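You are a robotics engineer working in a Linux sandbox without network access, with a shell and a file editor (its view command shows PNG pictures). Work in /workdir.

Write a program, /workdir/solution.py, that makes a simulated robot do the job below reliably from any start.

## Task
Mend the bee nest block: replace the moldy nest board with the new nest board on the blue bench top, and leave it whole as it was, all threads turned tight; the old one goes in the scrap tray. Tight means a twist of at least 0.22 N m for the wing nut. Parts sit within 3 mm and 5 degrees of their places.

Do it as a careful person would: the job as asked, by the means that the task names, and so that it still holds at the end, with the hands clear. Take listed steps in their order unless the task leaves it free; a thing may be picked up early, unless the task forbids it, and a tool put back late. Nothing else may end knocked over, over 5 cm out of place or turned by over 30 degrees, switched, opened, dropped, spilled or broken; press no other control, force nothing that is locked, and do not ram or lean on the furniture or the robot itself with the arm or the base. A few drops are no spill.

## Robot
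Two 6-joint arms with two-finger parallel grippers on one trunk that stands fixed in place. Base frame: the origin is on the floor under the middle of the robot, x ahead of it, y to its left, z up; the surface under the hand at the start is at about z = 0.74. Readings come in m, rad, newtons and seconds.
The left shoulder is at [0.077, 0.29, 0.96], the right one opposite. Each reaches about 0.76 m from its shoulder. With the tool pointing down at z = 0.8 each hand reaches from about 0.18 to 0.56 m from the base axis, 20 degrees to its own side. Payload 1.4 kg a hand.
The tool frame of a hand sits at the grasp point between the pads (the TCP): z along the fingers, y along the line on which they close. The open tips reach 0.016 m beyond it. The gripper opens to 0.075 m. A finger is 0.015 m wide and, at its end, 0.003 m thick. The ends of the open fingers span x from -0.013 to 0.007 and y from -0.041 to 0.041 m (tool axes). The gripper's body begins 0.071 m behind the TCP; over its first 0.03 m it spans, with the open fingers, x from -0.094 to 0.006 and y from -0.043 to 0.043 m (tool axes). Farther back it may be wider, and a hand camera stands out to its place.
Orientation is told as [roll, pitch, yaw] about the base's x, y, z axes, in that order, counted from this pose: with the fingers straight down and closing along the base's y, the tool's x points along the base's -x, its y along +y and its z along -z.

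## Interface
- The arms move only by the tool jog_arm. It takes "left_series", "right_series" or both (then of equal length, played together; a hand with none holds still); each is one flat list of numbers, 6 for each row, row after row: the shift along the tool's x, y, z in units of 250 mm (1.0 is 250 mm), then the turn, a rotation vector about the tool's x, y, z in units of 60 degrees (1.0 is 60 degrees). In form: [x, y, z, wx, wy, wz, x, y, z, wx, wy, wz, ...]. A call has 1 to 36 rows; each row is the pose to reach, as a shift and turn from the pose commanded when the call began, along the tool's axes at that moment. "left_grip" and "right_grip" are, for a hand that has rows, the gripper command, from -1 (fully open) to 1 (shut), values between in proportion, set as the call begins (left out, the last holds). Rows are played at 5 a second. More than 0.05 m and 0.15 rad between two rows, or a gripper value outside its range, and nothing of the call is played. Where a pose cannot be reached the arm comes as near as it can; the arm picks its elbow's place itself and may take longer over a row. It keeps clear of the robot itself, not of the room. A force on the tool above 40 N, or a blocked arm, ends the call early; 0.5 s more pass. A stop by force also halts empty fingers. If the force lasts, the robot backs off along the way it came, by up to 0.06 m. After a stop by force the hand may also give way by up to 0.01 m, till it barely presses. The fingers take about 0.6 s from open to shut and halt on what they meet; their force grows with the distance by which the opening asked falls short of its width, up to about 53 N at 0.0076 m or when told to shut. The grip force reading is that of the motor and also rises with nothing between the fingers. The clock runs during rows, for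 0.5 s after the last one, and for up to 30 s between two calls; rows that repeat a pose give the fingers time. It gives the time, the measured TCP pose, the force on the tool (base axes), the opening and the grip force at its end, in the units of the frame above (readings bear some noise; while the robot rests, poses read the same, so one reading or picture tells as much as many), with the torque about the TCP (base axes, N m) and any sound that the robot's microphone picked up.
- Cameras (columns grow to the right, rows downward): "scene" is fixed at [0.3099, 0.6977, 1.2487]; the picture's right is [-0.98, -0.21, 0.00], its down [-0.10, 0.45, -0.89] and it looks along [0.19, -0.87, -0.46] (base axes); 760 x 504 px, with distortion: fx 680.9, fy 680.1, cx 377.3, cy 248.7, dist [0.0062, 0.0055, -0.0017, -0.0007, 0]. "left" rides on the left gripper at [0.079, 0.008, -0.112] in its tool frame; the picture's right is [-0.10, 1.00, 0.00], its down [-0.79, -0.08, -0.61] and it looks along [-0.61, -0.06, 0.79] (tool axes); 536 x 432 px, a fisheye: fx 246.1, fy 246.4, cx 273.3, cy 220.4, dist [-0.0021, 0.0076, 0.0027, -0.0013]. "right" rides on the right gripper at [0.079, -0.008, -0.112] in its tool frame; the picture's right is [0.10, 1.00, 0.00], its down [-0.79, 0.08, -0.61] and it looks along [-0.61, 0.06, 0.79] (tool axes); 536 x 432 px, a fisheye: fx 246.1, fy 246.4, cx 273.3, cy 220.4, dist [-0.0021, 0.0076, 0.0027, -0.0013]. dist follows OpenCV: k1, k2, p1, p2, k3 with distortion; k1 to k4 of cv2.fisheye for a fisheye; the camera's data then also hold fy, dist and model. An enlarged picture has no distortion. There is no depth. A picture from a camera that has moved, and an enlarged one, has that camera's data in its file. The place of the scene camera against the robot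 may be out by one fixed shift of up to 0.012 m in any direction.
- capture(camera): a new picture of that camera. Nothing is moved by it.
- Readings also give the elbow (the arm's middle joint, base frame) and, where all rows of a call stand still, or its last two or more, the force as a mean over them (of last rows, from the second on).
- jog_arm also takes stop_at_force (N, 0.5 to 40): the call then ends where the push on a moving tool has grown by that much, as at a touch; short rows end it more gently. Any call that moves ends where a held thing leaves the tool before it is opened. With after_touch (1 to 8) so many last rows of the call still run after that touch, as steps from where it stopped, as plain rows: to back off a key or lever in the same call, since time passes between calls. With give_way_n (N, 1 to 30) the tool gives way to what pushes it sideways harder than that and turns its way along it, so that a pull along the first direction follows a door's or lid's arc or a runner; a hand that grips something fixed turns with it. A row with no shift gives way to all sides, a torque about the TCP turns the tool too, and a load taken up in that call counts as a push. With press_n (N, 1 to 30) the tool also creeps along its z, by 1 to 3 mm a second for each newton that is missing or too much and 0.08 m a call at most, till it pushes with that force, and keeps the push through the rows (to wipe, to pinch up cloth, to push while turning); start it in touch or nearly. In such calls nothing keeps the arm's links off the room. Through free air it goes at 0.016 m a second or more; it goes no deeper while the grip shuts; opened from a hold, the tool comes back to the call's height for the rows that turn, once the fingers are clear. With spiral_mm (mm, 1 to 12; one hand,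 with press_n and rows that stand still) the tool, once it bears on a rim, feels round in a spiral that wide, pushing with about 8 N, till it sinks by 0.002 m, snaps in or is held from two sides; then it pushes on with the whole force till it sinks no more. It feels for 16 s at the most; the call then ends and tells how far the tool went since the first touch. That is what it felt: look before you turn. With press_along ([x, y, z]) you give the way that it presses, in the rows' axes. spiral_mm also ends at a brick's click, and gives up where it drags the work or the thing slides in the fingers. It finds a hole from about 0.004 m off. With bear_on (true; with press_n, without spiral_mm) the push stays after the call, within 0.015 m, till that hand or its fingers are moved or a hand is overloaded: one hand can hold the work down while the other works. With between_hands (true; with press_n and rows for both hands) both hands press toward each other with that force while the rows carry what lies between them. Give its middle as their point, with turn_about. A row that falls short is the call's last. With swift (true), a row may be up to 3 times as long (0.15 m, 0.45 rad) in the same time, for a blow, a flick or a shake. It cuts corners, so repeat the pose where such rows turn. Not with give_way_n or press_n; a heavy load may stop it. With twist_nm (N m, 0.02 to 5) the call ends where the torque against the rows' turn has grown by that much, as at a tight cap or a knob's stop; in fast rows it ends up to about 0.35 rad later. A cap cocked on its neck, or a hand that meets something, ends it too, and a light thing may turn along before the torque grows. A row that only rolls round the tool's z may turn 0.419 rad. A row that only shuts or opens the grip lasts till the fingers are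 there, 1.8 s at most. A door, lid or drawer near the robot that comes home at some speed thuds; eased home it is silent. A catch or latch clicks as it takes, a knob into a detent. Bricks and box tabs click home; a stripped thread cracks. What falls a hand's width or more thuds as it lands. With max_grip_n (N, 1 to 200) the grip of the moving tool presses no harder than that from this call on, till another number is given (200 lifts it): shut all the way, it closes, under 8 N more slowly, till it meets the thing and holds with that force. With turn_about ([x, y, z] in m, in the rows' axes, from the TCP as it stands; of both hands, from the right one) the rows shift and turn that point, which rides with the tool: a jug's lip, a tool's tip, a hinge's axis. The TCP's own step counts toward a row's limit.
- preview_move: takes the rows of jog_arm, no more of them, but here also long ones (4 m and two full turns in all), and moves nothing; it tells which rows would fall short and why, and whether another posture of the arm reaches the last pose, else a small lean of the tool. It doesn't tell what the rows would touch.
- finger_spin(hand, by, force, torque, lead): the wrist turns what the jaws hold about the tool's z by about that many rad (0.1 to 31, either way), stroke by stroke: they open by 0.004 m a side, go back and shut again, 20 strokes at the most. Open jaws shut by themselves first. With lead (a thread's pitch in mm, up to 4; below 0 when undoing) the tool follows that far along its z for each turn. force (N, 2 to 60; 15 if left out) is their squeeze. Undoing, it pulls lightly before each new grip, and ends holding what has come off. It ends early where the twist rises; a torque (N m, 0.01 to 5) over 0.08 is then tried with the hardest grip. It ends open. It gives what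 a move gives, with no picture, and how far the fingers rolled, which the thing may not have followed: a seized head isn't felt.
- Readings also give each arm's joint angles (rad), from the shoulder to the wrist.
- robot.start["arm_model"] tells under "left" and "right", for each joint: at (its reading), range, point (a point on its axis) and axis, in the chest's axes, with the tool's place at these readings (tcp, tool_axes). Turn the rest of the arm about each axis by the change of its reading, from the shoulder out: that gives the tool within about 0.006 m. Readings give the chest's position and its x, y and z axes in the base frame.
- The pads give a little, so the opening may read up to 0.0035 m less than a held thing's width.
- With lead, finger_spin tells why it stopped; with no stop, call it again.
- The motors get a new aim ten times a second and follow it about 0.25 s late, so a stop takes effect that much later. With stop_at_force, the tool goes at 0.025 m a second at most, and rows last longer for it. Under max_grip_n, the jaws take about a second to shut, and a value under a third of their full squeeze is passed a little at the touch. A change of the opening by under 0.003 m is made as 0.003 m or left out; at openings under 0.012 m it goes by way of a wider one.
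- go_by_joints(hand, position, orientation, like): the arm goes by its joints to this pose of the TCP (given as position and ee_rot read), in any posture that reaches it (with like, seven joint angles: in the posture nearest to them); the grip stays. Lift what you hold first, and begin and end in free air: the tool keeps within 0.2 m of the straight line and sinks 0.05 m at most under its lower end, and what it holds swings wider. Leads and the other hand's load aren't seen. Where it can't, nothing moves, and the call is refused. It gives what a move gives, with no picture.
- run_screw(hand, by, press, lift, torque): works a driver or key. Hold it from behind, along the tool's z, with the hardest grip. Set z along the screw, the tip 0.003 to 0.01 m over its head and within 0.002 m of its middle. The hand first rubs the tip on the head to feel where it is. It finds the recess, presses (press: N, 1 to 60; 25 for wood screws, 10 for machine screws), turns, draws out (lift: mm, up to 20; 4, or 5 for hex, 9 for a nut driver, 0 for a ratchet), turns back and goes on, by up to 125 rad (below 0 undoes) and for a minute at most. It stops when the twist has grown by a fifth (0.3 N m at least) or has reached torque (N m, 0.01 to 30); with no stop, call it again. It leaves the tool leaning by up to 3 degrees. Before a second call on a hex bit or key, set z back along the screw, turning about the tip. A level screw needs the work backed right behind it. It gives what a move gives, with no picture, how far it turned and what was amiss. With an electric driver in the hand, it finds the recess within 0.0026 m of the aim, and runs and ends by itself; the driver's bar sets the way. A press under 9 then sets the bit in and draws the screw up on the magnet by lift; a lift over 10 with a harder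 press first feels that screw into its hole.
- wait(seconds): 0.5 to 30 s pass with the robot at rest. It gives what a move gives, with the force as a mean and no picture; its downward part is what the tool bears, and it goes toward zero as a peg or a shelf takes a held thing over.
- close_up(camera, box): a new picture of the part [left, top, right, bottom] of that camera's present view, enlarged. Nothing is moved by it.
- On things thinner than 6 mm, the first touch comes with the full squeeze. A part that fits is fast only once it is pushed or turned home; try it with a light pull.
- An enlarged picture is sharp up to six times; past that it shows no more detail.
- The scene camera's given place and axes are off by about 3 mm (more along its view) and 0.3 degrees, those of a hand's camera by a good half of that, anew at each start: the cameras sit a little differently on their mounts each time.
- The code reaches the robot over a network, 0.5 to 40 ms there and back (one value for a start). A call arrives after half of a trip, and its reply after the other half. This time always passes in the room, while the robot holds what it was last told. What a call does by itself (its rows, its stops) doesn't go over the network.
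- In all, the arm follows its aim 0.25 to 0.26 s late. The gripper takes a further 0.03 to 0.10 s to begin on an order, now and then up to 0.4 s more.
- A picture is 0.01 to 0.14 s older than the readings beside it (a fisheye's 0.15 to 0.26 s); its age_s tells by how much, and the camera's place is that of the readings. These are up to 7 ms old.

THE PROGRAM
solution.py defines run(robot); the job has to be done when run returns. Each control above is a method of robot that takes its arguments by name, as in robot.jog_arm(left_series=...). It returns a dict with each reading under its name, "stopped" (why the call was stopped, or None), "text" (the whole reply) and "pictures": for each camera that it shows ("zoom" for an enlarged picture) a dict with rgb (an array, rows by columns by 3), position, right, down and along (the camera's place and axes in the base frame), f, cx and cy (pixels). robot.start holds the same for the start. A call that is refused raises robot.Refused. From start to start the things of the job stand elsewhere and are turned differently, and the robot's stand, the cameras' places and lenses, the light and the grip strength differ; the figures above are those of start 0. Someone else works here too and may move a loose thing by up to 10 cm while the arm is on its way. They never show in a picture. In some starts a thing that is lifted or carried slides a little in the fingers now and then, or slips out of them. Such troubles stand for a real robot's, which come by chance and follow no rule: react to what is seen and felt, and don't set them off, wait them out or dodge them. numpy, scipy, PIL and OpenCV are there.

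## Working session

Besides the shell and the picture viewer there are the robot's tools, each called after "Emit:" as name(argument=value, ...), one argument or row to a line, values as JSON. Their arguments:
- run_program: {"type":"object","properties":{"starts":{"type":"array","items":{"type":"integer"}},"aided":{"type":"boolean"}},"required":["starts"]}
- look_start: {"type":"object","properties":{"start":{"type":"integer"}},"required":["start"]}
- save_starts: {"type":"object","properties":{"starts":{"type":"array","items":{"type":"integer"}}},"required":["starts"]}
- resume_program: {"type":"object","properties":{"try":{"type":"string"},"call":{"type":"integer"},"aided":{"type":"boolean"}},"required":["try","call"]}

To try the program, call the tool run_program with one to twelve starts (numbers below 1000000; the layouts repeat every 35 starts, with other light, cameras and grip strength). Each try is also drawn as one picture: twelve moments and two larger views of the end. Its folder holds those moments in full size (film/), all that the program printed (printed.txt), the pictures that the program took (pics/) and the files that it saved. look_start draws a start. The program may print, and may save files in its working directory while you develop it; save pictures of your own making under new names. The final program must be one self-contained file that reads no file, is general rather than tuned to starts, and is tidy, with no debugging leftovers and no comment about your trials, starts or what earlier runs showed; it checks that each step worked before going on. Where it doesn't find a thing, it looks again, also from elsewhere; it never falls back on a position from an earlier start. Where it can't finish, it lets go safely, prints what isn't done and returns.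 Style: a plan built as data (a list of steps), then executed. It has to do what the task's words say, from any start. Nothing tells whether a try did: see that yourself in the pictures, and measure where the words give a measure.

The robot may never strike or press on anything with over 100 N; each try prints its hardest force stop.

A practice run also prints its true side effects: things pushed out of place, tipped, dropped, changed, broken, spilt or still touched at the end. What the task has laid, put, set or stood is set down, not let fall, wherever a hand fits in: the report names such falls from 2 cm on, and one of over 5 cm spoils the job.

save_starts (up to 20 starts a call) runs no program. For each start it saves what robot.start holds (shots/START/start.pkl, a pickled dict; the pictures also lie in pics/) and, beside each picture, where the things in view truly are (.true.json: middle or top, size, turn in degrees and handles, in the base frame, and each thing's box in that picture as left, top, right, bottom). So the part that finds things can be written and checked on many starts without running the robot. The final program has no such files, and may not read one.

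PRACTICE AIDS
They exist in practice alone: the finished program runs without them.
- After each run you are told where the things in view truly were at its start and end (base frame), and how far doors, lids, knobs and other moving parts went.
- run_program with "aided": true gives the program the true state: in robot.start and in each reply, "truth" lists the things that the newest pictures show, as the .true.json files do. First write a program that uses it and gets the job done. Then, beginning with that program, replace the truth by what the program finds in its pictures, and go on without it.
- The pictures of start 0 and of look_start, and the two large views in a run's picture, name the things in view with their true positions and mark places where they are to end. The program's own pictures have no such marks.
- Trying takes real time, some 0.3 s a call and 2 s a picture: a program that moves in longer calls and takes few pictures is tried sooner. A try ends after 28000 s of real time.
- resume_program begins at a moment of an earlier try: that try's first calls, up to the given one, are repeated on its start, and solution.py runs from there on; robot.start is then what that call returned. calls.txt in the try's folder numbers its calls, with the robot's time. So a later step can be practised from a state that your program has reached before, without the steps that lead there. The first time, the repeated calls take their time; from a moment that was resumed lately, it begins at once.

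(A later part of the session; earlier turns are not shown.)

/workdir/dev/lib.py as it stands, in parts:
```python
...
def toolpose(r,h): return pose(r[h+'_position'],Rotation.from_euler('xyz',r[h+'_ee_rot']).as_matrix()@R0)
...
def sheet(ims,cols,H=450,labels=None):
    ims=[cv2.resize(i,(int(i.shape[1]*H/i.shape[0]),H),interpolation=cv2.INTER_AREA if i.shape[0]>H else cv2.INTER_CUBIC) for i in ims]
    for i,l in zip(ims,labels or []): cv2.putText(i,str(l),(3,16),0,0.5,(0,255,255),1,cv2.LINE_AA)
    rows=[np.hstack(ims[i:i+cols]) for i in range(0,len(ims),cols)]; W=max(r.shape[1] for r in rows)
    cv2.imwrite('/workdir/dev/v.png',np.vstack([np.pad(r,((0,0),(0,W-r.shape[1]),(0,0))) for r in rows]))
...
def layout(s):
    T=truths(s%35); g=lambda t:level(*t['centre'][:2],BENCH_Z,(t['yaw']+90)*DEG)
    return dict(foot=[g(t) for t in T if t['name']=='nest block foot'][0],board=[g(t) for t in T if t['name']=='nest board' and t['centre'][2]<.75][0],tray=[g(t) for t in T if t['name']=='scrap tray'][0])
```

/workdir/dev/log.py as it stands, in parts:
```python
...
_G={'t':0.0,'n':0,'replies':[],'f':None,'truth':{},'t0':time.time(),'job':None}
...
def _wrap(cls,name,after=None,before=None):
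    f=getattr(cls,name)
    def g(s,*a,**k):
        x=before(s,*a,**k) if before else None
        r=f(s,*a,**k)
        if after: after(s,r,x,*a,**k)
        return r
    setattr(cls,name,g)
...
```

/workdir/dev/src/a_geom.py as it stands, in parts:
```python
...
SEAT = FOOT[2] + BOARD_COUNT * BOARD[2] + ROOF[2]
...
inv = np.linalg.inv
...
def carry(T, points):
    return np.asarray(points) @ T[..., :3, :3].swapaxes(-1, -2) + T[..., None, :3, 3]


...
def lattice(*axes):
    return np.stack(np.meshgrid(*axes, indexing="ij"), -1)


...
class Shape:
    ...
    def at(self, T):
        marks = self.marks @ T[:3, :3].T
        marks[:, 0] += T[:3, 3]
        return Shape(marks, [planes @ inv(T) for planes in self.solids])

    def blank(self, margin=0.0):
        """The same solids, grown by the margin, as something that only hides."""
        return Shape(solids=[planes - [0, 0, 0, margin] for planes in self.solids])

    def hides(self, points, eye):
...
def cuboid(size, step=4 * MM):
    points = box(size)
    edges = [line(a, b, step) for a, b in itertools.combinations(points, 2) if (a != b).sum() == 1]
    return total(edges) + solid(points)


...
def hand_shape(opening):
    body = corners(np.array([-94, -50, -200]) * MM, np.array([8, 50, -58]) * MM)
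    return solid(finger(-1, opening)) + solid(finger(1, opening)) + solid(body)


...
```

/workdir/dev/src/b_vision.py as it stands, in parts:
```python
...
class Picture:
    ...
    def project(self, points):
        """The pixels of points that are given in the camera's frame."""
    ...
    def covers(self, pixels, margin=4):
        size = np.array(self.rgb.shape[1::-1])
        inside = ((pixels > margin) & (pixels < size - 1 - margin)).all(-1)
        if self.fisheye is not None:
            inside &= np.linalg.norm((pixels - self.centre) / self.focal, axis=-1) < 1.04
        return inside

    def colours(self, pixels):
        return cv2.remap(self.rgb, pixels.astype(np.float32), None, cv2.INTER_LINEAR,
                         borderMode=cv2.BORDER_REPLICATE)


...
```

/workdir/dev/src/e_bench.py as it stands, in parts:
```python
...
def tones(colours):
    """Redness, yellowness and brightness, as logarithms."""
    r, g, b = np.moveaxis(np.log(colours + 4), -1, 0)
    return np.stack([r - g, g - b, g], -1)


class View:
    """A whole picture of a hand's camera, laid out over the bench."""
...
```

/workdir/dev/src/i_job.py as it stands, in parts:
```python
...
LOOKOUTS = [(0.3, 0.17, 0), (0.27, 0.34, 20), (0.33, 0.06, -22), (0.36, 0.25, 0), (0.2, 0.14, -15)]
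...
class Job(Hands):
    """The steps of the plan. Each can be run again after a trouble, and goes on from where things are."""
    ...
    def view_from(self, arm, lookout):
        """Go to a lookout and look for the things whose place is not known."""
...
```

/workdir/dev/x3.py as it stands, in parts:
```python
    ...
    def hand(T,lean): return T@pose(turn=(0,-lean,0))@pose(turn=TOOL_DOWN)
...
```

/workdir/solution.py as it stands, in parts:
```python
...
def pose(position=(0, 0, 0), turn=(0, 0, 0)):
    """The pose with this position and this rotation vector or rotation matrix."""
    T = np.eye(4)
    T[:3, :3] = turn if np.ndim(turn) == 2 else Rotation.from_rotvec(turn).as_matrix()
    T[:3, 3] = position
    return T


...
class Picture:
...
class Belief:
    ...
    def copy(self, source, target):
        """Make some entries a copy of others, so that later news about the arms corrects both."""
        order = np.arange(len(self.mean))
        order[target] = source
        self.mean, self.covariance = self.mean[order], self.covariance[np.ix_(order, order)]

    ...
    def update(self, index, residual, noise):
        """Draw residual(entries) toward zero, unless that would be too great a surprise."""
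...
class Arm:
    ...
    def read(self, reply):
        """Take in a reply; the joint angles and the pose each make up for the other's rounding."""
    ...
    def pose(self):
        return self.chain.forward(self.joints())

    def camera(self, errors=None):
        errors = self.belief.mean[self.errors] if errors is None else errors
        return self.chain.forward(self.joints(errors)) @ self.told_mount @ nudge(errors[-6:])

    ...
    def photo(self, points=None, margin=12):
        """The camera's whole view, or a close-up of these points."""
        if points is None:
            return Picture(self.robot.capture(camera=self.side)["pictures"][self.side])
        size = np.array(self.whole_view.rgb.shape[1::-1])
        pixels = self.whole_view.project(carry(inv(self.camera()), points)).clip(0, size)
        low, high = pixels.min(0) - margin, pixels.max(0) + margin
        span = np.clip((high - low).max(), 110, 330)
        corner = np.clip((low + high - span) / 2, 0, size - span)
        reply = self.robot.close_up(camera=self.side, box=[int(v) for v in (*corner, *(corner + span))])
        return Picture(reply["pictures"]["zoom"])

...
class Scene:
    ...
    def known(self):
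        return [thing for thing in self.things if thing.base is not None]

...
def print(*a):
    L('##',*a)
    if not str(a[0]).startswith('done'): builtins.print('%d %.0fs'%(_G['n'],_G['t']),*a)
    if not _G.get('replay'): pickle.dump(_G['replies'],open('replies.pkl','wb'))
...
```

```bash
cd /workdir; cat dev/src/i_job.py dev/log.py dev/mk.py dev/lib.py dev/rep.py; ls runs; ls runs/* | head -40
```

```text
# ---------------------------------------------------------------- the job

LOOKOUTS = [(0.3, 0.17, 0), (0.27, 0.34, 20), (0.33, 0.06, -22), (0.36, 0.25, 0), (0.2, 0.14, -15)]
ATTEMPTS = 5


class Job(Hands):
    """The steps of the plan. Each can be run again after a trouble, and goes on from where things are."""

    def __init__(self, robot):
        super().__init__(robot)
        self.moldy, self.pile = None, []
        self.home = Place(self.belief, np.eye(4))

    def view_from(self, arm, lookout):
        """Go to a lookout and look for the things whose place is not known."""
        x, y, yaw = lookout
        self.open_hand(arm)
        self.travel(arm, hand_over(level(x, y * arm.sign, 0.99, yaw * DEG * arm.sign), 17 * DEG))
        picture, hand = arm.photo(), hand_shape(arm.opening).blank(2 * MM)
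        if not arm.fingers_found:
            arm.fingers_found = arm.find_fingers()
        for thing in self.things:
            if thing.missing or thing is self.foot:
                self.spot(arm, thing, View(picture, arm.camera(), hand.at(arm.pose())))
        return View(picture, arm.camera(), hand.at(arm.pose()))

    def survey(self):
        """Find every thing and the free room on the bench, from more lookouts if need be."""
        views = []
        for lookouts in (LOOKOUTS[:2], LOOKOUTS[2:]):
            views += [self.view_from(arm, lookout) for arm in self.arms if not self.held(arm) for lookout in lookouts]
            lost = [thing.name for thing in self.things if thing.missing]
            if not lost:
                self.map = Map(views, [thing for thing in self.things if isinstance(thing.base, Place)])
                return
        raise Trouble("cannot find " + " or ".join(lost))

    def find_moldy(self):
        """Tell the moldy board by its dark side."""
        for lookout in LOOKOUTS:
            for arm in self.arms[::-1]:
                self.view_from(arm, lookout)
                if abs((inv(self.block.pose()) @ arm.camera())[1, 3]) < 0.1:
                    continue
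                shades = self.shades(arm)
                if np.diff(np.sort(shades))[0] > 0.25:
                    self.moldy = self.layers[shades.argmin()]
                    self.moldy.name, self.new.seat = "the moldy board", self.moldy.seat
                    self.belief.copy(self.block.index, self.home.index)
                    return
        raise Trouble("no board looks moldy")

    def bring_block_near(self):
        goal = self.best_work_pose()
        if distance(goal, self.block.pose()) > 5 * MM:
            self.shift_block(Place(self.belief, goal))

    def take_off_nut(self, nut):
        if nut.base is self.block:
            Wrench(self, nut).unscrew()
        if nut.base in self.arms:
            self.set_down(nut, self.best_nut_spot(nut))

    def lay_aside(self, layer):
        """Take the top layer off the rods and onto the pile, or start a pile with it."""
        if layer.base is not self.block and layer.base not in self.arms:
            return
        if self.pile:
            top = self.pile[-1]
            on_top = raised(top.pose(), top.size[2])
            target = self.bring(layer, np.array([on_top, turned(on_top, np.pi)]), top.base)
        else:
            _, arm, grasp, target = self.best_spot(layer, (self.block.pose() @ layer.seat)[None], self.block)
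            self.take(arm, layer, grasp)
        self.set_down(layer, target)
        self.pile.append(layer)

    def in_tray(self, board):
        inside = np.abs(carry(inv(self.tray.pose()), board.corners())[:, :2]) < TRAY[:2] / 2
        return isinstance(board.base, Place) and inside.all()

    def scrap(self, board):
        if self.in_tray(board):
            return
        spots = np.array([level(x * MM, 0, TRAY_FLOOR, (yaw + flip) * DEG) for flip in (0, 180)
                          for x, yaw in ((0, 0), (12, 0), (-12, 0), (0, 10), (0, -10), (10, 10), (-10, 10),
                                         (10, -10), (-10, -10))])
        target = self.bring(board, self.tray.pose() @ spots, self.tray.base)
        arm, spot = board.base, inv(self.tray.pose()) @ target
        self.travel(arm, raised(target, 70 * MM) @ inv(board.offset))
        self.look(arm, self.tray, 2 * MM)
        self.set_down(board, self.tray.pose() @ spot)
        if not self.in_tray(board):
            raise Trouble(f"{board.name} is not in the tray")

    def put_on(self, layer):
        if layer.base is self.block:
            return
        seat = self.block.pose() @ layer.seat
        target = self.bring(layer, np.array([seat, turned(seat, np.pi)] if layer is self.new else [seat]), self.block)
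        arm = layer.base
        self.thread(layer, target, layer.seat[2, 3])
        if self.height_of(layer) - layer.seat[2, 3] > 3 * MM:
            raise Trouble(f"{layer.name} is not down on its seat")
        arm.relax()
        arm.grip(FULL_OPENING)
        layer.attach(self.block, layer.seat)
        self.withdraw(arm, self.headroom(seat, self.block))
        self.look(arm, self.foot)

    def screw_on(self, nut):
        wrench = Wrench(self, nut)
        if nut.base is self.block:
            wrench.come(TIGHTEN)
        else:
            self.bring_nut(wrench)
            wrench.start_thread()
        wrench.run_down()
        wrench.leave()

    def bring_nut(self, wrench):
        nut, arm = wrench.nut, wrench.arm
        if nut.base is not arm:
            grasps = np.array([wrench.grasp, level(0, 0, 0, np.pi) @ wrench.grasp])
            merit = self.merit(nut.pose()[None], grasps, nut.base)[self.arms.index(arm), :, 0]
            self.take(arm, nut, grasps[merit.argmax()])

    def best_nut_spot(self, nut):
        return self.best_spot(nut, arms=[nut.base])[3]

    def tighten(self, nut):
        wrench = Wrench(self, nut)
        wrench.come(TIGHTEN)
        wrench.tighten()
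        wrench.leave()

    def return_block(self):
        for _ in range(3):
            if np.abs(carry(self.block.pose(), box(FOOT)) - carry(self.home.pose(), box(FOOT))).max() < 2.5 * MM:
                return
            self.shift_block(self.home)
        if distance(self.block.pose(), self.home.pose()) > 15 * MM:
            raise Trouble("the block is not back in its place")

    def stand_clear(self):
        for arm in self.arms:
            self.park(arm)

    def recover(self):
        """After a trouble: free the hands, and find what is not where it was."""
        for arm in self.arms:
            part = self.held(arm)
            if part and abs(arm.opening - part.size[1]) > 5 * MM:
                part.base, part.missing = None, True
            if not self.held(arm):
                self.open_hand(arm)
            if arm.pose()[2, 3] < 0.92:
                self.withdraw(arm, 0.92 - arm.pose()[2, 3])
        if any(thing.missing for thing in self.things):
            self.survey()


def first_steps(job):
    return [("find the things on the bench", job.survey),
            ("tell which board is moldy", job.find_moldy)]


def repair_steps(job):
    above = job.layers[job.layers.index(job.moldy) + 1:]
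    return [("bring the block within easy reach", job.bring_block_near),
            *[(f"take off {nut.name}", job.take_off_nut, nut) for nut in job.nuts],
            *[(f"lay {layer.name} aside", job.lay_aside, layer) for layer in above[::-1]],
            ("put the moldy board in the scrap tray", job.scrap, job.moldy),
            *[(f"put {layer.name} on the block", job.put_on, layer) for layer in [job.new, *above]],
            *[(f"screw {nut.name} on", job.screw_on, nut) for nut in job.nuts],
            *[(f"tighten {nut.name}", job.tighten, nut) for nut in job.nuts],
            ("put the block back in its place", job.return_block),
            ("take the hands away", job.stand_clear)]


def execute(robot, job, plan):
    """Run the steps in their order, each until it has worked; tells whether all of them did."""
    for k, (what, action, *things) in enumerate(plan):
        for attempt in range(ATTEMPTS):
            try:
                if attempt:
                    job.recover()
                action(*things)
                print("done:", what)
                break
            except (Trouble, robot.Refused) as trouble:
                print(f"trying to {what}: {trouble}")
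        else:
            print("not done:", "; ".join(step[0] for step in plan[k:]))
            return False
    return True


def run(robot):
    job = Job(robot)
    if execute(robot, job, first_steps(job)) and execute(robot, job, repair_steps(job)):
        print("The nest block is mended.")
# ---- development logging (never part of the final program)
import pickle, time, traceback, builtins
np.set_printoptions(precision=1,suppress=True,linewidth=220)
_G={'t':0.0,'n':0,'replies':[],'f':None,'truth':{},'t0':time.time(),'job':None}
def L(*a):
    if _G['f'] is None: _G['f']=open(_G.get('logname','log.txt'),'w')
    builtins.print('%4d %6.1f'%(_G['n'],_G['t']),*a,file=_G['f'],flush=True)
def print(*a):
    L('##',*a)
    if not str(a[0]).startswith('done'): builtins.print('%d %.0fs'%(_G['n'],_G['t']),*a)
    if not _G.get('replay'): pickle.dump(_G['replies'],open('replies.pkl','wb'))
class _Rec:
    def __init__(s,r): s.r=r; s.Refused=r.Refused; s.start=r.start; _G['replies'].append(('start',{},r.start))
    def __getattr__(s,name):
        def call(**k):
            try: rep=getattr(s.r,name)(**k)
            except s.r.Refused as e:
                _G['replies'].append((name,k,str(e))); L('REFUSED',name,e); raise
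            _G['n']+=1; _G['t']=rep.get('t',_G['t'])
            slim={a:b for a,b in rep.items() if a!='pictures'}
            slim['pictures']={c:{**{a:b for a,b in p.items() if a!='rgb'},'sum':int(np.asarray(p['rgb'],np.int64).sum())} for c,p in rep.get('pictures',{}).items()}
            _G['replies'].append((name,k,slim))
            if rep.get('truth'): _G['truth']=rep['truth']
            if rep.get('stopped'): L('STOP',rep['stopped'][:150])
            for l in rep.get('text','').split('\n'):
                if any(w in l for w in('sound','hear','thud','click','crack')): L('SOUND',l[:150])
            return rep
        return call
def _fmt(T): return '(%.1f %.1f %.1f | %.1f t%.1f)'%(*(T[:3,3]*1e3),yaw_of(T)/DEG,tilt_of(T)/DEG)
def _true(thing):
    key={'foot':'foot','board':'nest board','roof':'roof','nut':'wing nut','tray':'scrap tray'}[thing.kind]
    if thing.base is None: return ''
    c=carry(thing.pose(),[[0,0,(ROD_TOP if thing.kind=='foot' else thing.size[2])/2]])[0]
    T=[t for t in _G['truth'] if key in t['name'] and 'centre' in t]
    if not T: return ''
    t=min(T,key=lambda t:np.linalg.norm(t['centre']-c))
    return 'TRUE d%s yaw %.0f tilt %s'%((t['centre']-c)*1e3,wrap((t['yaw']+(0 if thing.kind=='nut' else 90))*DEG-yaw_of(thing.pose()),np.pi)/DEG,t['tilt'])
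def _wrap(cls,name,after=None,before=None):
    f=getattr(cls,name)
    def g(s,*a,**k):
        x=before(s,*a,**k) if before else None
        r=f(s,*a,**k)
        if after: after(s,r,x,*a,**k)
        return r
    setattr(cls,name,g)
_fs=fit_shape
def fit_shape(picture,shape,guesses,spread):
    r=_fs(picture,shape,guesses,spread); _G.setdefault('fits',[]).append((r,picture,shape,guesses[0])); return r
def _fit_after(s,r,x,arm,thing,T,spread,*a,**k):
    F=[f for f in _G['fits'] if f[0]]; b=max(F,key=lambda f:f[0].quality,default=None)
    L('   fit',thing.name,arm.side[0],*(('q %.2f n %d'%(b[0].quality,len(b[0].hits)),'d',as_six(inv(b[3])@b[0].pose)*1e3,'sd',np.sqrt(np.diag(b[0].covariance))*1e3) if b else ['none']),'' if r else 'FAILED')
    if 'hook' in _G: _G['hook'](s,arm,thing,T,spread,b,r)
_wrap(Scene,'fit',_fit_after,lambda s,*a,**k:_G.__setitem__('fits',[]))
_wrap(Scene,'learn',lambda s,r,x,arm,thing,fit:L('   learn s %.0f'%s.belief.surprise,_fmt(thing.pose()),_true(thing),'' if r else 'REJECTED'))
_wrap(Scene,'gauge_held',lambda s,r,x,p,*a:L('  held',p.name,'moved',as_six(inv(x)@p.offset)*1e3,'w %.1f'%(p.base.opening*1e3),_fmt(p.pose()),_true(p)),lambda s,p,*a:p.offset)
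_wrap(Scene,'gauge_nut',lambda s,r,x,arm,n,**k:L('  nut rise %.2f'%((n.offset[2,3]-SEAT)*1e3),'yaw %.0f'%(yaw_of(n.pose())/DEG),_true(n)))
_wrap(Scene,'shades',lambda s,r,x,arm:L('shades',np.round(r*100)))
_wrap(Arm,'find_fingers',lambda s,r,x:L('fingers',s.side,r,s.belief.mean[s.mount]*1e3))
_wrap(Arm,'line',lambda s,r,x,goal,*a,**k:L('    line',s.side[0],'go',x,'err',twist(goal,s.pose())*1e3),lambda s,goal,*a,**k:twist(s.pose(),goal)[:3]*1e3)
_wrap(Arm,'dip',lambda s,r,x,d:L('    dip %.1f went'%(d*1e3),twist(x,s.pose())*1e3),lambda s,d:s.pose())
_wrap(Arm,'grip',lambda s,r,x,o:L('    grip %.0f -> %.1f'%(o*1e3,s.opening*1e3),'F',s.reply[s.side+'_gripper_force'],'moved',twist(x,s.pose())*1e3),lambda s,o:s.pose())
_wrap(Hands,'travel',lambda s,r,x,arm,goal:L('  travel',arm.side[0],_fmt(arm.pose()),'err',twist(goal,arm.pose())*1e3))
def _lu(s,r,x,p,aim):
    arm=p.base; land=inv(s.block.pose())@arm.chain.forward(arm.dipped(r))@p.offset
    L('  line_up calls',_G['n']-x,'drop %.1f'%(r*1e3),'aim',aim*1e3,'landing',_fmt(land))
_wrap(Hands,'line_up',_lu,lambda s,*a:_G['n'])
_wrap(Planner,'best_transfer',lambda s,r,x,p,*a,**k:L(' transfer',p.name,'%.2f'%r[0],*((r[1].side,'grasp',_fmt(r[2]),_fmt(r[3])) if r[1] else ())))
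_wrap(Planner,'best_spot',lambda s,r,x,p,*a,**k:L(' spot',p.name,'%.2f'%r[0],r[1].side,'grasp',_fmt(r[2]),_fmt(r[3])))
_wrap(Planner,'best_work_pose',lambda s,r,x:L(' work pose',_fmt(s.block.pose()),_fmt(r),'%.2f'%s.work_merit(r)))
_wrap(Wrench,'turn',lambda s,r,x,h,pace,push,**k:L('  turn %.0f -> %.0f'%(x/DEG,s.heading()/DEG),'push',push,'T %.2f'%s.arm.twist,'w %.1f'%(s.arm.opening*1e3),'err',twist(s.tool(s.heading(),s.rise()),s.arm.pose())*1e3,'' if r else 'TWIST'),lambda s,*a,**k:s.heading())
_wrap(Wrench,'is_free',lambda s,r,x,held:L('  free?',r,'%.1f'%(((s.arm.pose()@held)[2,3]-BENCH_Z-SEAT)*1e3)))
_wrap(Job,'__init__',lambda s,r,x,robot:_G.__setitem__('job',s))
_run=run
def run(robot):
    try: _run(_Rec(robot))
    except Exception:
        print('CRASH',traceback.format_exc()[-700:])
    print('end real %.0f s'%(time.time()-_G['t0']))
#!/usr/bin/env python3
# mk.py [extra files...] -> solution.py
import glob,sys
s=''.join(open(f).read() for f in sorted(glob.glob('/workdir/dev/src/*.py')))
for f in sys.argv[1:]: s+='\n'+open(f).read()
compile(s,'solution.py','exec'); open('/workdir/solution.py','w').write(s); print(len(s.splitlines()),'lines')
import glob,os,pickle,json,time
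_d=os.path.dirname(os.path.abspath(__file__))
for _f in sorted(glob.glob(_d+'/src/*.py')): exec(compile(open(_f).read(),_f,'exec'),globals())
np.set_printoptions(precision=2,suppress=True,linewidth=200)
R0=np.diag([-1.,1,-1])
def toolpose(r,h): return pose(r[h+'_position'],Rotation.from_euler('xyz',r[h+'_ee_rot']).as_matrix()@R0)
def tpose(t,along=90): return level(t['centre'][0],t['centre'][1],t['foot_top_z'][0],(t['yaw']+along)*DEG)
def draw(pic,shape=None,T=None,fit=None,k=2,crop=True,size=None):
    im=cv2.resize(pic.rgb.clip(0,255).astype('u1')[...,::-1],None,fx=k,fy=k,interpolation=cv2.INTER_CUBIC).copy(); U=[]
    def dots(u,cols):
        for p,c in zip(u,cols): cv2.circle(im,tuple(int(v) for v in ((p+.5)*k-.5)*16),16,c,-1,cv2.LINE_AA,4)
        U.append(u)
    if T is not None:
        try: u=Edges(pic,shape,T).pixels; dots(u,[(255,255,0)]*len(u))
        except Trouble: pass
    for f in ([] if fit is None else fit if isinstance(fit,list) else [fit]):
        if f is not None: dots(f.edges.pixels,[(0,255,0) if h>.4 else (255,0,255) for h in f.hits])
    if crop and U:
        u=np.vstack(U)*k; c=(u.min(0)+u.max(0))/2; r=(u.max(0)-u.min(0)).max()/2+15
        im=cv2.getRectSubPix(im,(int(2*r),int(2*r)),tuple(map(float,c.round())))
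    return im
def sheet(ims,cols,H=450,labels=None):
    ims=[cv2.resize(i,(int(i.shape[1]*H/i.shape[0]),H),interpolation=cv2.INTER_AREA if i.shape[0]>H else cv2.INTER_CUBIC) for i in ims]
    for i,l in zip(ims,labels or []): cv2.putText(i,str(l),(3,16),0,0.5,(0,255,255),1,cv2.LINE_AA)
    rows=[np.hstack(ims[i:i+cols]) for i in range(0,len(ims),cols)]; W=max(r.shape[1] for r in rows)
    cv2.imwrite('/workdir/dev/v.png',np.vstack([np.pad(r,((0,0),(0,W-r.shape[1]),(0,0))) for r in rows]))
def loadpic(f):
    d=json.load(open(f[:-4]+'.json')); d['rgb']=cv2.imread(f)[...,::-1].copy()
    for k in('dist',): 
        if k in d: d[k]=np.array(d[k])
    return Picture(d)
def truths(s):
    T={}
    for c in ['scene','left','right']:
        for t in json.load(open(f'/workdir/shots/{s}/pics/000_{c}.true.json'))['things']:
            if 'centre' in t: T[(t['name'],tuple(t['centre']))]=t
    return list(T.values())
def layout(s):
    T=truths(s%35); g=lambda t:level(*t['centre'][:2],BENCH_Z,(t['yaw']+90)*DEG)
    return dict(foot=[g(t) for t in T if t['name']=='nest block foot'][0],board=[g(t) for t in T if t['name']=='nest board' and t['centre'][2]<.75][0],tray=[g(t) for t in T if t['name']=='scrap tray'][0])
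# replay helpers
import sys; sys.path.insert(0,'/workdir/dev')
from lib import *
def replies(run):
    R=pickle.load(open(f'/workdir/runs/{run}/replies.pkl','rb'))
    return R
def pic_of(run,n,R=None):
    f=sorted(glob.glob(f'/workdir/runs/{run}/pics/*.png'))
    return f
002_start1
004_start12
005_start21
006_start21
007_start21
008_start21
009_start21
010_start1
010_start34
010_start8
010_start9
011_start1
011_start8
012_start1
012_start13
012_start8
013_start1
013_start13
013_start8
014_start1
015_start0
015_start1
015_start4
015_start5
runs/002_start1:
pics

runs/004_start12:
calls.txt
film
film.png
pics
printed.txt
solution.py

runs/005_start21:
calls.txt
film
film.png
log.pkl
pics
printed.txt
solution.py

runs/006_start21:
calls.txt
film
film.png
log.pkl
pics
printed.txt
solution.py

runs/007_start21:
calls.txt
film
film.png
log.pkl
pics
printed.txt
solution.py

runs/008_start21:
calls.txt
```

```bash
cd /workdir/runs; for s in 0 1 4 5; do echo == $s; grep '##' 015_start$s/log.txt | cut -c1-170; done; du -sh .; df -h /workdir | tail -1
```

```text
== 0
  24   19.3 ## done: find the things on the bench
  28   23.2 ## done: tell which board is moldy
  28   23.2 ## done: bring the block within easy reach
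 129  211.5 ## done: take off wing nut 1
 237  408.9 ## done: take off wing nut 2
 261  443.3 ## done: lay the roof aside
 295  482.6 ## done: lay nest board 5 aside
 319  517.8 ## done: lay nest board 4 aside
 319  517.8 ## done: put the moldy board in the scrap tray
 323  525.8 ## trying to put the new nest board on the block: the new nest board is not where it was
 398  607.9 ## trying to put the new nest board on the block: the new nest board sticks on the rods
 442  651.9 ## trying to put the new nest board on the block: the new nest board sticks on the rods
 483  693.2 ## trying to put the new nest board on the block: the new nest board sticks on the rods
 559  772.1 ## trying to put the new nest board on the block: the new nest board sticks on the rods
 559  772.1 ## not done: put the new nest board on the block; put nest board 4 on the block; put nest board 5 on the block; put the roof on the block; screw wing nut 1 on
 559  772.1 ## end real 1124 s
== 1
  22   20.0 ## done: find the things on the bench
  30   30.6 ## done: tell which board is moldy
  30   30.6 ## done: bring the block within easy reach
 127  212.9 ## done: take off wing nut 1
 225  398.7 ## done: take off wing nut 2
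 245  431.2 ## done: lay the roof aside
 268  463.7 ## done: lay nest board 5 aside
 277  475.8 ## trying to lay nest board 4 aside: the left arm stopped short: stopped in row 5 (left hand): the held thing left the tool; the commanded pose is now the mea
 335  527.4 ## trying to lay nest board 4 aside: cannot find nest board 4
 383  578.4 ## trying to lay nest board 4 aside: cannot find the block
 425  626.8 ## trying to lay nest board 4 aside: cannot find the block
 468  675.4 ## done: lay nest board 4 aside
 472  685.9 ## trying to put the moldy board in the scrap tray: the block is not where it was
 517  741.7 ## trying to put the moldy board in the scrap tray: the block is not where it was
 563  797.9 ## trying to put the moldy board in the scrap tray: the block is not where it was
 637  896.2 ## trying to put the moldy board in the scrap tray: something is in the way of the moldy board
 646  909.9 ## trying to put the moldy board in the scrap tray: something is in the way of the moldy board
 646  909.9 ## not done: put the moldy board in the scrap tray; put the new nest board on the block; put nest board 4 on the block; put nest board 5 on the block; put the
 646  909.9 ## end real 1280 s
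== 4
  25   20.4 ## done: find the things on the bench
  29   24.4 ## done: tell which board is moldy
  29   24.4 ## done: bring the block within easy reach
 126  208.4 ## done: take off wing nut 1
 219  384.0 ## done: take off wing nut 2
 247  419.7 ## done: lay the roof aside
 269  451.0 ## done: lay nest board 5 aside
 292  484.0 ## done: lay nest board 4 aside
 296  494.3 ## trying to put the moldy board in the scrap tray: the block is not where it was
 342  572.0 ## trying to put the moldy board in the scrap tray: something is in the way of the moldy board
 352  593.4 ## trying to put the moldy board in the scrap tray: something is in the way of the moldy board
 356  598.3 ## trying to put the moldy board in the scrap tray: the scrap tray is not where it was
 400  672.7 ## done: put the moldy board in the scrap tray
 440  728.8 ## done: put the new nest board on the block
 475  779.5 ## done: put nest board 4 on the block
 508  820.2 ## done: put nest board 5 on the block
 553  873.2 ## done: put the roof on the block
 677 1086.7 ## done: screw wing nut 1 on
 784 1278.3 ## done: screw wing nut 2 on
 838 1356.7 ## done: tighten wing nut 1
 885 1423.7 ## done: tighten wing nut 2
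 900 1443.2 ## done: put the block back in its place
 901 1447.3 ## done: take the hands away
 901 1447.3 ## The nest block is mended.
 901 1447.3 ## end real 2052 s
== 5
  21   20.1 ## done: find the things on the bench
  25   24.2 ## done: tell which board is moldy
  40   49.1 ## done: bring the block within easy reach
 136  231.7 ## done: take off wing nut 1
 163  277.9 ## trying to take off wing nut 2: the left arm stopped short: stopped in row 4 (left hand): the held thing left the tool; the commanded pose is now the measur
 239  416.3 ## done: take off wing nut 2
 260  449.7 ## done: lay the roof aside
 283  484.3 ## done: lay nest board 5 aside
 306  518.9 ## done: lay nest board 4 aside
 332  560.0 ## done: put the moldy board in the scrap tray
 364  604.8 ## done: put the new nest board on the block
 397  647.0 ## done: put nest board 4 on the block
 452  712.9 ## done: put nest board 5 on the block
 484  752.6 ## done: put the roof on the block
 618  977.7 ## done: screw wing nut 1 on
 728 1173.5 ## done: screw wing nut 2 on
 774 1239.0 ## done: tighten wing nut 1
 828 1316.4 ## done: tighten wing nut 2
 844 1339.3 ## done: put the block back in its place
 845 1343.8 ## done: take the hands away
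 845 1343.8 ## The nest block is mended.
 845 1343.8 ## end real 1924 s
693M	.
/dev/vda        252G  2.2G   79G   3% /
```

View /workdir/runs/015_start4/film.png

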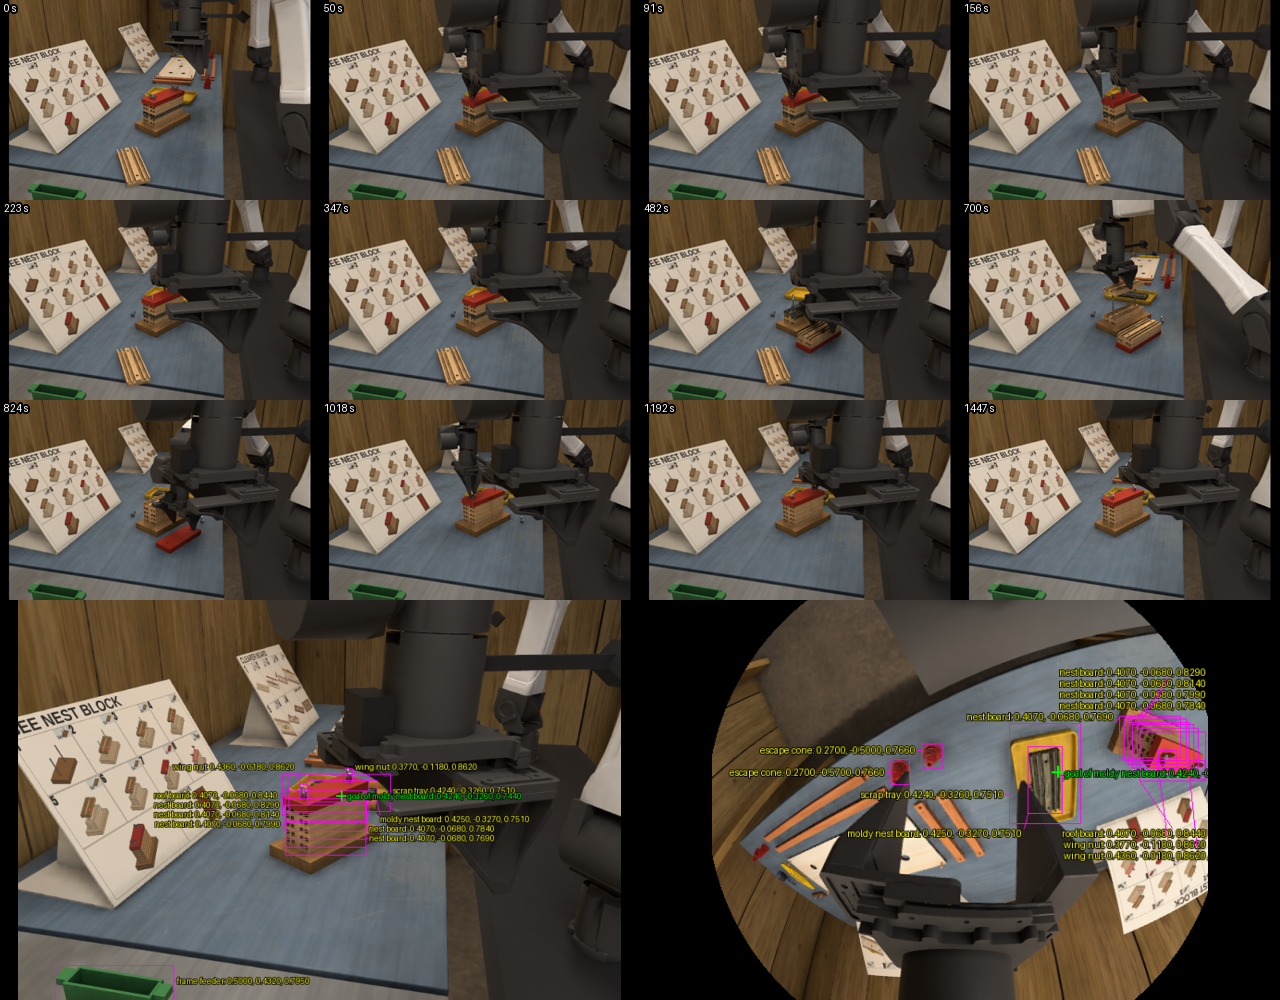

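```bash
cd /workdir; cat > dev/rep.py <<'EOF'
# replay helpers
import sys,os; sys.path.insert(0,'/workdir/dev')
from lib import *
import builtins
class Stop(BaseException): pass
class Run:
    def __init__(s,name):
        s.dir=f'/workdir/runs/{name}'; s.R=pickle.load(open(s.dir+'/replies.pkl','rb'))
        s.files=sorted(glob.glob(s.dir+'/pics/*.png'),key=lambda f:int(os.path.basename(f).split('_')[0]))
        s.bysum={}; s.next=0
    def rgb(s,total,cam):
        while total not in s.bysum and s.next<len(s.files):
            f=s.files[s.next]; s.next+=1; s.bysum[int(cv2.imread(f).sum(dtype=np.int64))]=f
        return cv2.imread(s.bysum[total])[...,::-1].copy()
    def reply(s,k):
        name,args,rep=s.R[k]
        if isinstance(rep,str) or k==0: return rep
        rep=dict(rep); rep['pictures']={c:({**p,'rgb':s.rgb(p['sum'],c)} if name in('capture','close_up') else p) for c,p in rep['pictures'].items()}
        return rep
    def picture(s,k): return Picture(list(s.reply(k)['pictures'].values())[0])
    def replay(s,upto,source=None,hook=None):
        """runs the try's own program up to a call; gives its globals"""
        run=s
        class Robot:
            class Refused(Exception): pass
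            start=run.R[0][2]; k=0
            def __getattr__(r,name):
                def call(**a):
                    r.k+=1
                    if r.k>upto or r.k>=len(run.R): raise Stop()
                    if run.R[r.k][0]!=name: builtins.print('diverged at',r.k,name,run.R[r.k][0]); raise Stop()
                    rep=run.reply(r.k)
                    if isinstance(rep,str): raise r.Refused(rep)
                    return rep
                return call
        G={}; exec(compile(source or open(s.dir+'/solution.py').read(),'sol','exec'),G)
        G['_G'].update(replay=True,logname='/tmp/replay_log.txt')
        if hook: hook(G)
        try: G['run'](Robot())
        except Stop: pass
        return G
EOF
cat > dev/r1.py <<'EOF'
from rep import *
# collect every photo with the camera's estimated pose and the things' poses
for name in sys.argv[1:]:
    r=Run(name); out=[]
    def hook(G):
        def after(s,res,x,*a,**k):
            j=G['_G']['job']
            out.append(dict(k=len(G['_G']['replies'])-1,side=s.side,camera=s.camera(),tool=s.pose(),opening=s.opening,whole=not a,things={t.name:(t.kind,t.pose(),t.base is j.block,t.base in j.arms) for t in j.known()}))
        G['_wrap'](G['Arm'],'photo',after)
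    t=time.time(); r.replay(10**6,hook=hook); print(name,len(out),time.time()-t)
    pickle.dump(out,open(r.dir+'/photos.pkl','wb'))
EOF
cd dev; (OMP_NUM_THREADS=1 timeout 560 python3 r1.py 015_start0 015_start4 &  OMP_NUM_THREADS=1 timeout 560 python3 r1.py 015_start1 015_start5; wait) 2>&1 | cut -c1-200
```

```text
323 526s trying to put the new nest board on the block: the new nest board is not where it was
398 608s trying to put the new nest board on the block: the new nest board sticks on the rods
442 652s trying to put the new nest board on the block: the new nest board sticks on the rods
483 693s trying to put the new nest board on the block: the new nest board sticks on the rods
559 772s trying to put the new nest board on the block: the new nest board sticks on the rods
559 772s not done: put the new nest board on the block; put nest board 4 on the block; put nest board 5 on the block; put the roof on the block; screw wing nut 1 on; screw wing nut 2 on; tighten wing 
559 772s end real 36 s
015_start0 159 36.400226354599
296 494s trying to put the moldy board in the scrap tray: the block is not where it was
342 572s trying to put the moldy board in the scrap tray: something is in the way of the moldy board
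352 593s trying to put the moldy board in the scrap tray: something is in the way of the moldy board
356 598s trying to put the moldy board in the scrap tray: the scrap tray is not where it was
901 1447s The nest block is mended.
901 1447s end real 50 s
015_start4 221 49.6472909450531
277 476s trying to lay nest board 4 aside: the left arm stopped short: stopped in row 5 (left hand): the held thing left the tool; the commanded pose is now the measured one
335 527s trying to lay nest board 4 aside: cannot find nest board 4
383 578s trying to lay nest board 4 aside: cannot find the block
425 627s trying to lay nest board 4 aside: cannot find the block
472 686s trying to put the moldy board in the scrap tray: the block is not where it was
517 742s trying to put the moldy board in the scrap tray: the block is not where it was
563 798s trying to put the moldy board in the scrap tray: the block is not where it was
637 896s trying to put the moldy board in the scrap tray: something is in the way of the moldy board
646 910s trying to put the moldy board in the scrap tray: something is in the way of the moldy board
646 910s not done: put the moldy board in the scrap tray; put the new nest board on the block; put nest board 4 on the block; put nest board 5 on the block; put the roof on the block; screw wing nut 1
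646 910s end real 101 s
015_start1 303 100.9755609035492
163 278s trying to take off wing nut 2: the left arm stopped short: stopped in row 4 (left hand): the held thing left the tool; the commanded pose is now the measured one
845 1344s The nest block is mended.
845 1344s end real 38 s
015_start5 189 38.31649422645569
```

```bash
cd /workdir/dev; cat c2.py; cat > r2.py <<'EOF'
from rep import *
ims=[];labs=[]
for name in ['015_start0','015_start1','015_start4','015_start5']:
    r=Run(name); P=pickle.load(open(r.dir+'/photos.pkl','rb'))
    W=[p for p in P if p['whole']]
    print(name,[p['k'] for p in W])
    for p in W[:3]:
        pic=r.picture(p['k']); ims.append(pic.rgb.clip(0,255).astype('u1')[...,::-1].copy()); labs.append(f"{name} {p['k']}")
sheet(ims,3,400,labs)
EOF
python3 r2.py
```

```text
import sys; sys.path.insert(0,'dev'); from lib import *
ims=[];lab=[]
for s in map(int,sys.argv[1:]):
    st=pickle.load(open(f'shots/{s}/start.pkl','rb')); Ly=layout(s); o=''
    for h in('left','right'):
        p=Picture(st['pictures'][h]); t=time.time(); V=View(p,p.told_pose,hand_shape(.075).blank(.002).at(toolpose(st,h)))
        for kind,key,z in(('roof','foot',SEAT),('board','board',.015),('tray','tray',.02)):
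            if (kind,h) in(('board','right'),('tray','left')): continue
            C=V.candidates(kind,z); d=[np.linalg.norm(c[:2,3]-Ly[key][:2,3]) for c in C]
            k=int(np.argmin(d)) if d else -1; o+=' %s%s %d/%d %2.0f %3.0f|'%(h[0],kind,k,len(C),d[k]*1e3 if d else -1,wrap(yaw_of(C[k])-yaw_of(Ly[key]),np.pi)/DEG if d else 0)
        rgb=p.colours(p.project(carry(inv(V.camera),GRID))).clip(0,255).astype('u1')[...,::-1].copy(); b=V.bare()
        rgb[b,1]=np.minimum(rgb[b,1]+50.,255); ims.append(rgb[::-1,::-1].copy()); lab.append(f'{s}{h[0]}')
    print(s,o)
sheet(ims[:24],4,285,lab)
015_start0 [5, 14, 19, 23, 26, 326, 331, 337, 341]
015_start1 [5, 11, 15, 21, 24, 28, 282, 287, 293, 297, 306, 310, 317, 323, 329, 332, 338, 341, 347, 353, 359, 363, 368, 374, 377, 381, 386, 388, 393, 397, 403, 407, 412, 416, 419, 423, 428, 431, 436, 440, 446, 450, 454, 459, 462, 466, 475, 477, 482, 486, 492, 496, 499, 504, 507, 511, 520, 523, 528, 532, 538, 542, 545, 550, 553, 557, 566, 570, 573, 577, 583, 586, 590, 594, 597, 601]
015_start4 [5, 15, 20, 24, 27, 299, 302, 307, 311, 360, 366]
015_start5 [5, 12, 16, 20, 23]
```

View /workdir/dev/v.png

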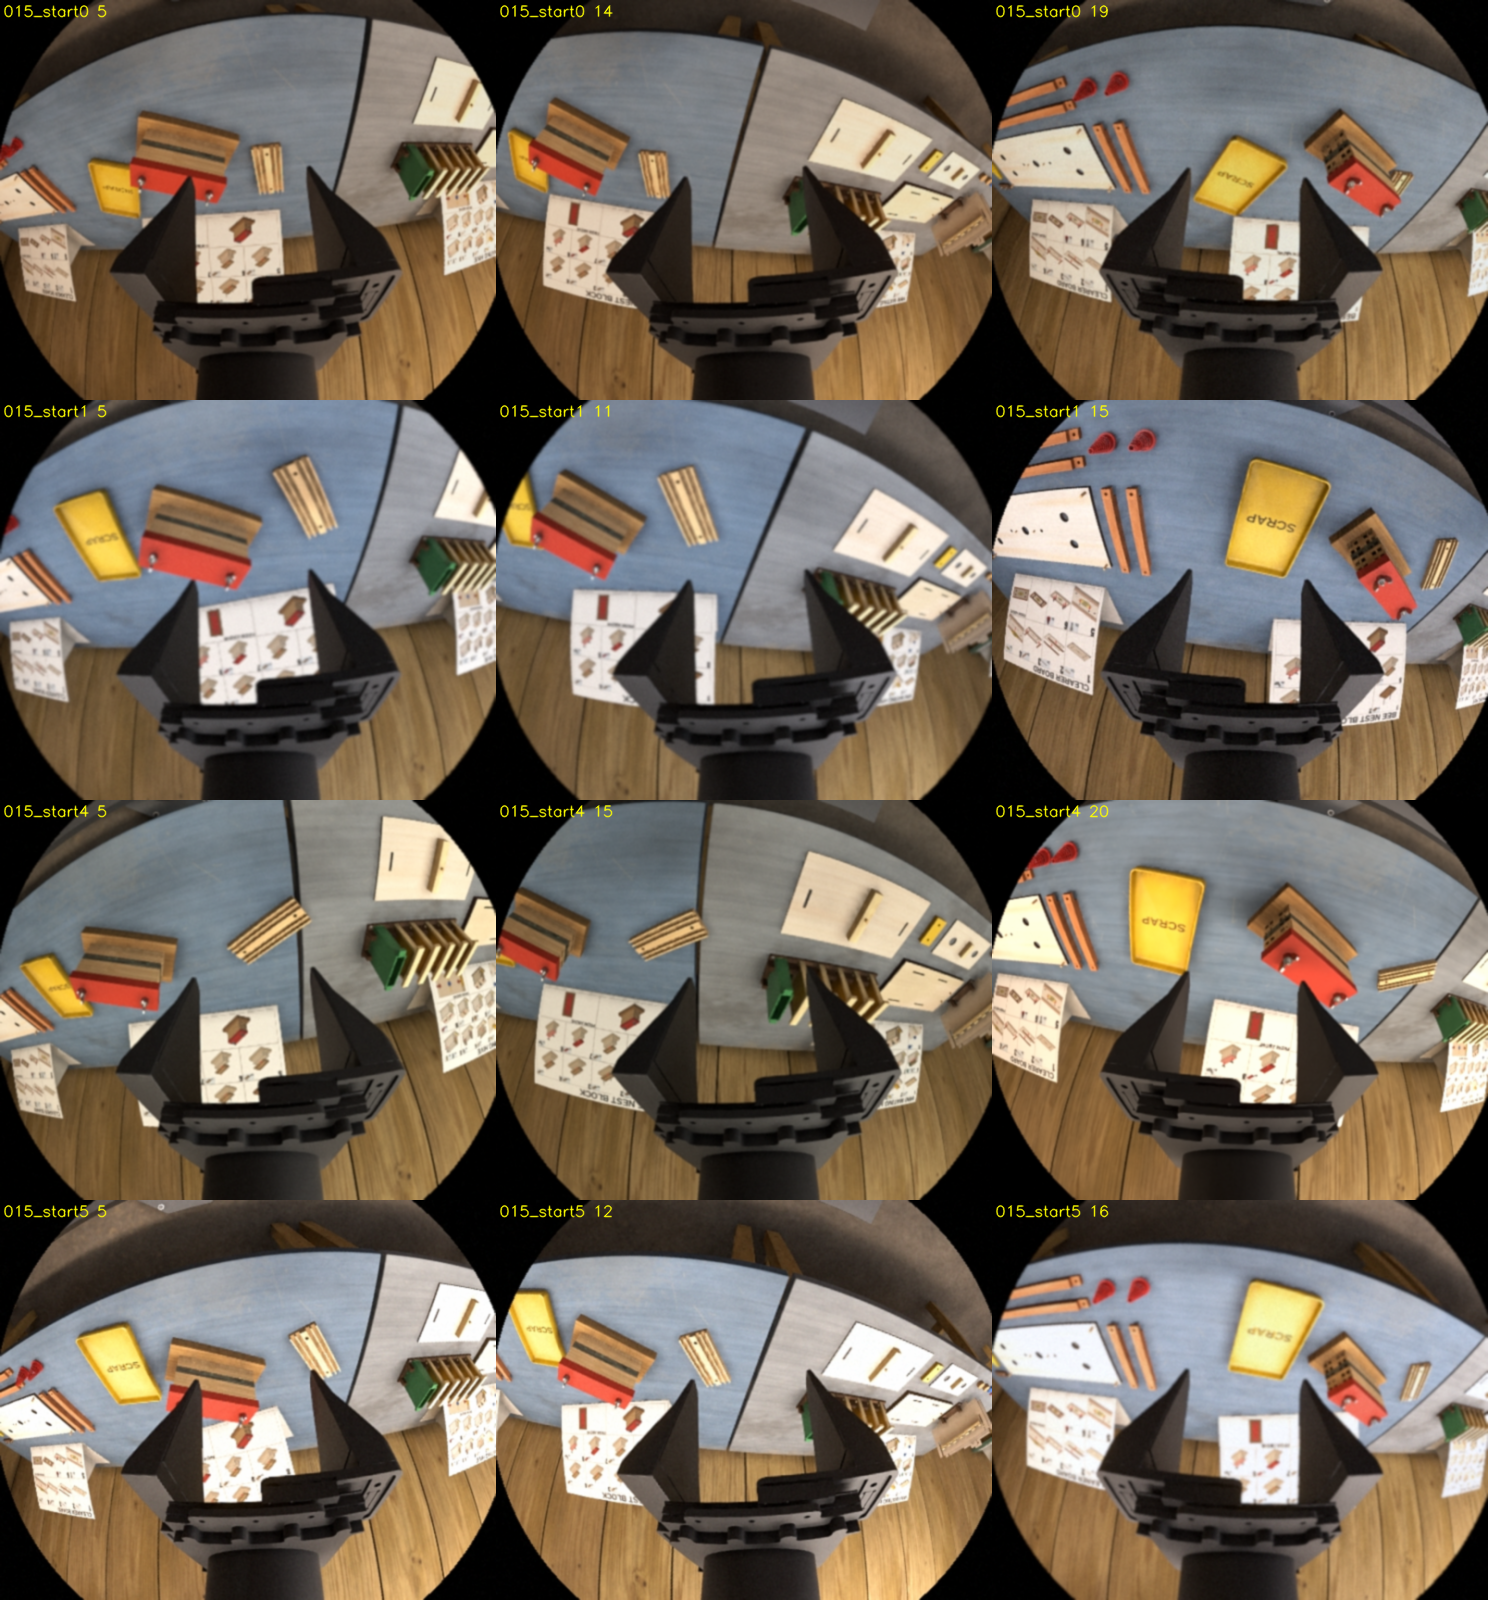

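```bash
cd /workdir/dev; cat > c3.py <<'EOF'
from lib import *
rows={}
for s in sorted(int(d) for d in os.listdir('../shots')):
    st=pickle.load(open(f'../shots/{s}/start.pkl','rb')); Ly=layout(s)
    for h in('left','right'):
        p=Picture(st['pictures'][h]); hand=hand_shape(.075).blank(.004).at(toolpose(st,h)); V=View(p,p.told_pose,hand)
        blk=cuboid(np.array([.19,.1,.12])).at(Ly['foot']).blank(.01)
        def tone(T,xs,ys,z,own=False):
            P=carry(T,lattice(xs,ys,[z]).reshape(-1,3)); px=p.project(carry(inv(V.camera),P)); ok=p.covers(px)&~hand.hides(P,V.camera[:3,3])
            if not own: ok&=~blk.hides(P,V.camera[:3,3])
            if ok.mean()<.7: return None
            return np.median(tones(p.colours(px[ok][None]))[0],0)-V.bench
        l=np.linspace
        for k,v in dict(bench=V.bench,tray=tone(Ly['tray'],l(-.07,.07,9),l(-.035,.035,7),.004),board=tone(Ly['board'],l(-.05,.05,9),l(-.015,.015,17),.015),roof=tone(Ly['foot'],l(-.04,.04,9),l(-.01,.01,5),SEAT,True),
              foot=tone(Ly['foot'],l(-.06,.06,9),[.04*np.sign((inv(Ly['foot'])@V.camera)[1,3])],.022,True)).items():
            if v is not None: rows.setdefault(k,[]).append(v)
for k,v in rows.items():
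    v=np.array(v); print(k,len(v)); print(np.percentile(v,[0,5,25,50,75,95,100],axis=0).T)
EOF
python3 c3.py; ls ../shots | wc -l
```

```text
bench 70
[[-0.13 -0.13 -0.09 -0.06 -0.05 -0.02  0.02]
 [-0.15 -0.12 -0.07 -0.05 -0.04 -0.02  0.01]
 [ 4.66  4.8   4.9   4.96  5.05  5.17  5.26]]
board 36
[[ 0.14  0.18  0.24  0.26  0.29  0.33  0.33]
 [ 0.22  0.31  0.38  0.41  0.43  0.45  0.47]
 [-0.59 -0.22 -0.05  0.09  0.19  0.25  0.27]]
foot 48
[[ 0.06  0.24  0.38  0.39  0.41  0.43  0.91]
 [ 0.06  0.24  0.51  0.55  0.57  0.59  0.64]
 [-0.75 -0.59 -0.32 -0.26 -0.16 -0.09 -0.07]]
tray 36
[[0.06 0.07 0.18 0.25 0.32 0.34 0.35]
 [0.38 0.58 0.81 0.91 1.06 1.22 1.24]
 [0.09 0.17 0.3  0.35 0.42 0.46 0.54]]
roof 9
[[ 0.99  0.99  1.02  1.06  1.07  1.08  1.08]
 [ 0.28  0.29  0.3   0.32  0.34  0.36  0.38]
 [-0.67 -0.66 -0.52 -0.48 -0.44 -0.38 -0.37]]
35
```

```bash
cd /workdir/dev; python3 - <<'EOF'
s=open('log.py').read()
s=s.replace("_wrap(Job,'__init__'","""def _photo(s,r,x,*a,**k):
    j=_G['job']; _G['photos'].append(dict(k=len(_G['replies'])-1,side=s.side,camera=s.camera(),tool=s.pose(),opening=s.opening,whole=not a,things={t.name:(t.kind,t.pose(),t.base is j.block,t.base in j.arms) for t in j.known()}))
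_wrap(Arm,'photo',_photo)
_wrap(Job,'__init__'""")
s=s.replace("_G={'t':0.0,","_G={'photos':[],'t':0.0,")
s=s.replace("if not _G.get('replay'): pickle.dump(_G['replies'],open('replies.pkl','wb'))","if not _G.get('replay'): pickle.dump(_G['replies'],open('replies.pkl','wb')); pickle.dump(_G['photos'],open('photos.pkl','wb'))")
open('log.py','w').write(s)
EOF
cat > x4.py <<'EOF'
def _run(robot):
    job=Job(robot); job.tray.missing=False; job.things.remove(job.tray)
    for arm in job.arms:
        for lookout in LOOKOUTS:
            try: job.view_from(arm,lookout)
            except Trouble as t: print('trouble',t)
    print('found',[t.name for t in job.things if t.missing])
EOF
python3 mk.py log.py x4.py
```

```text
1837 lines
```

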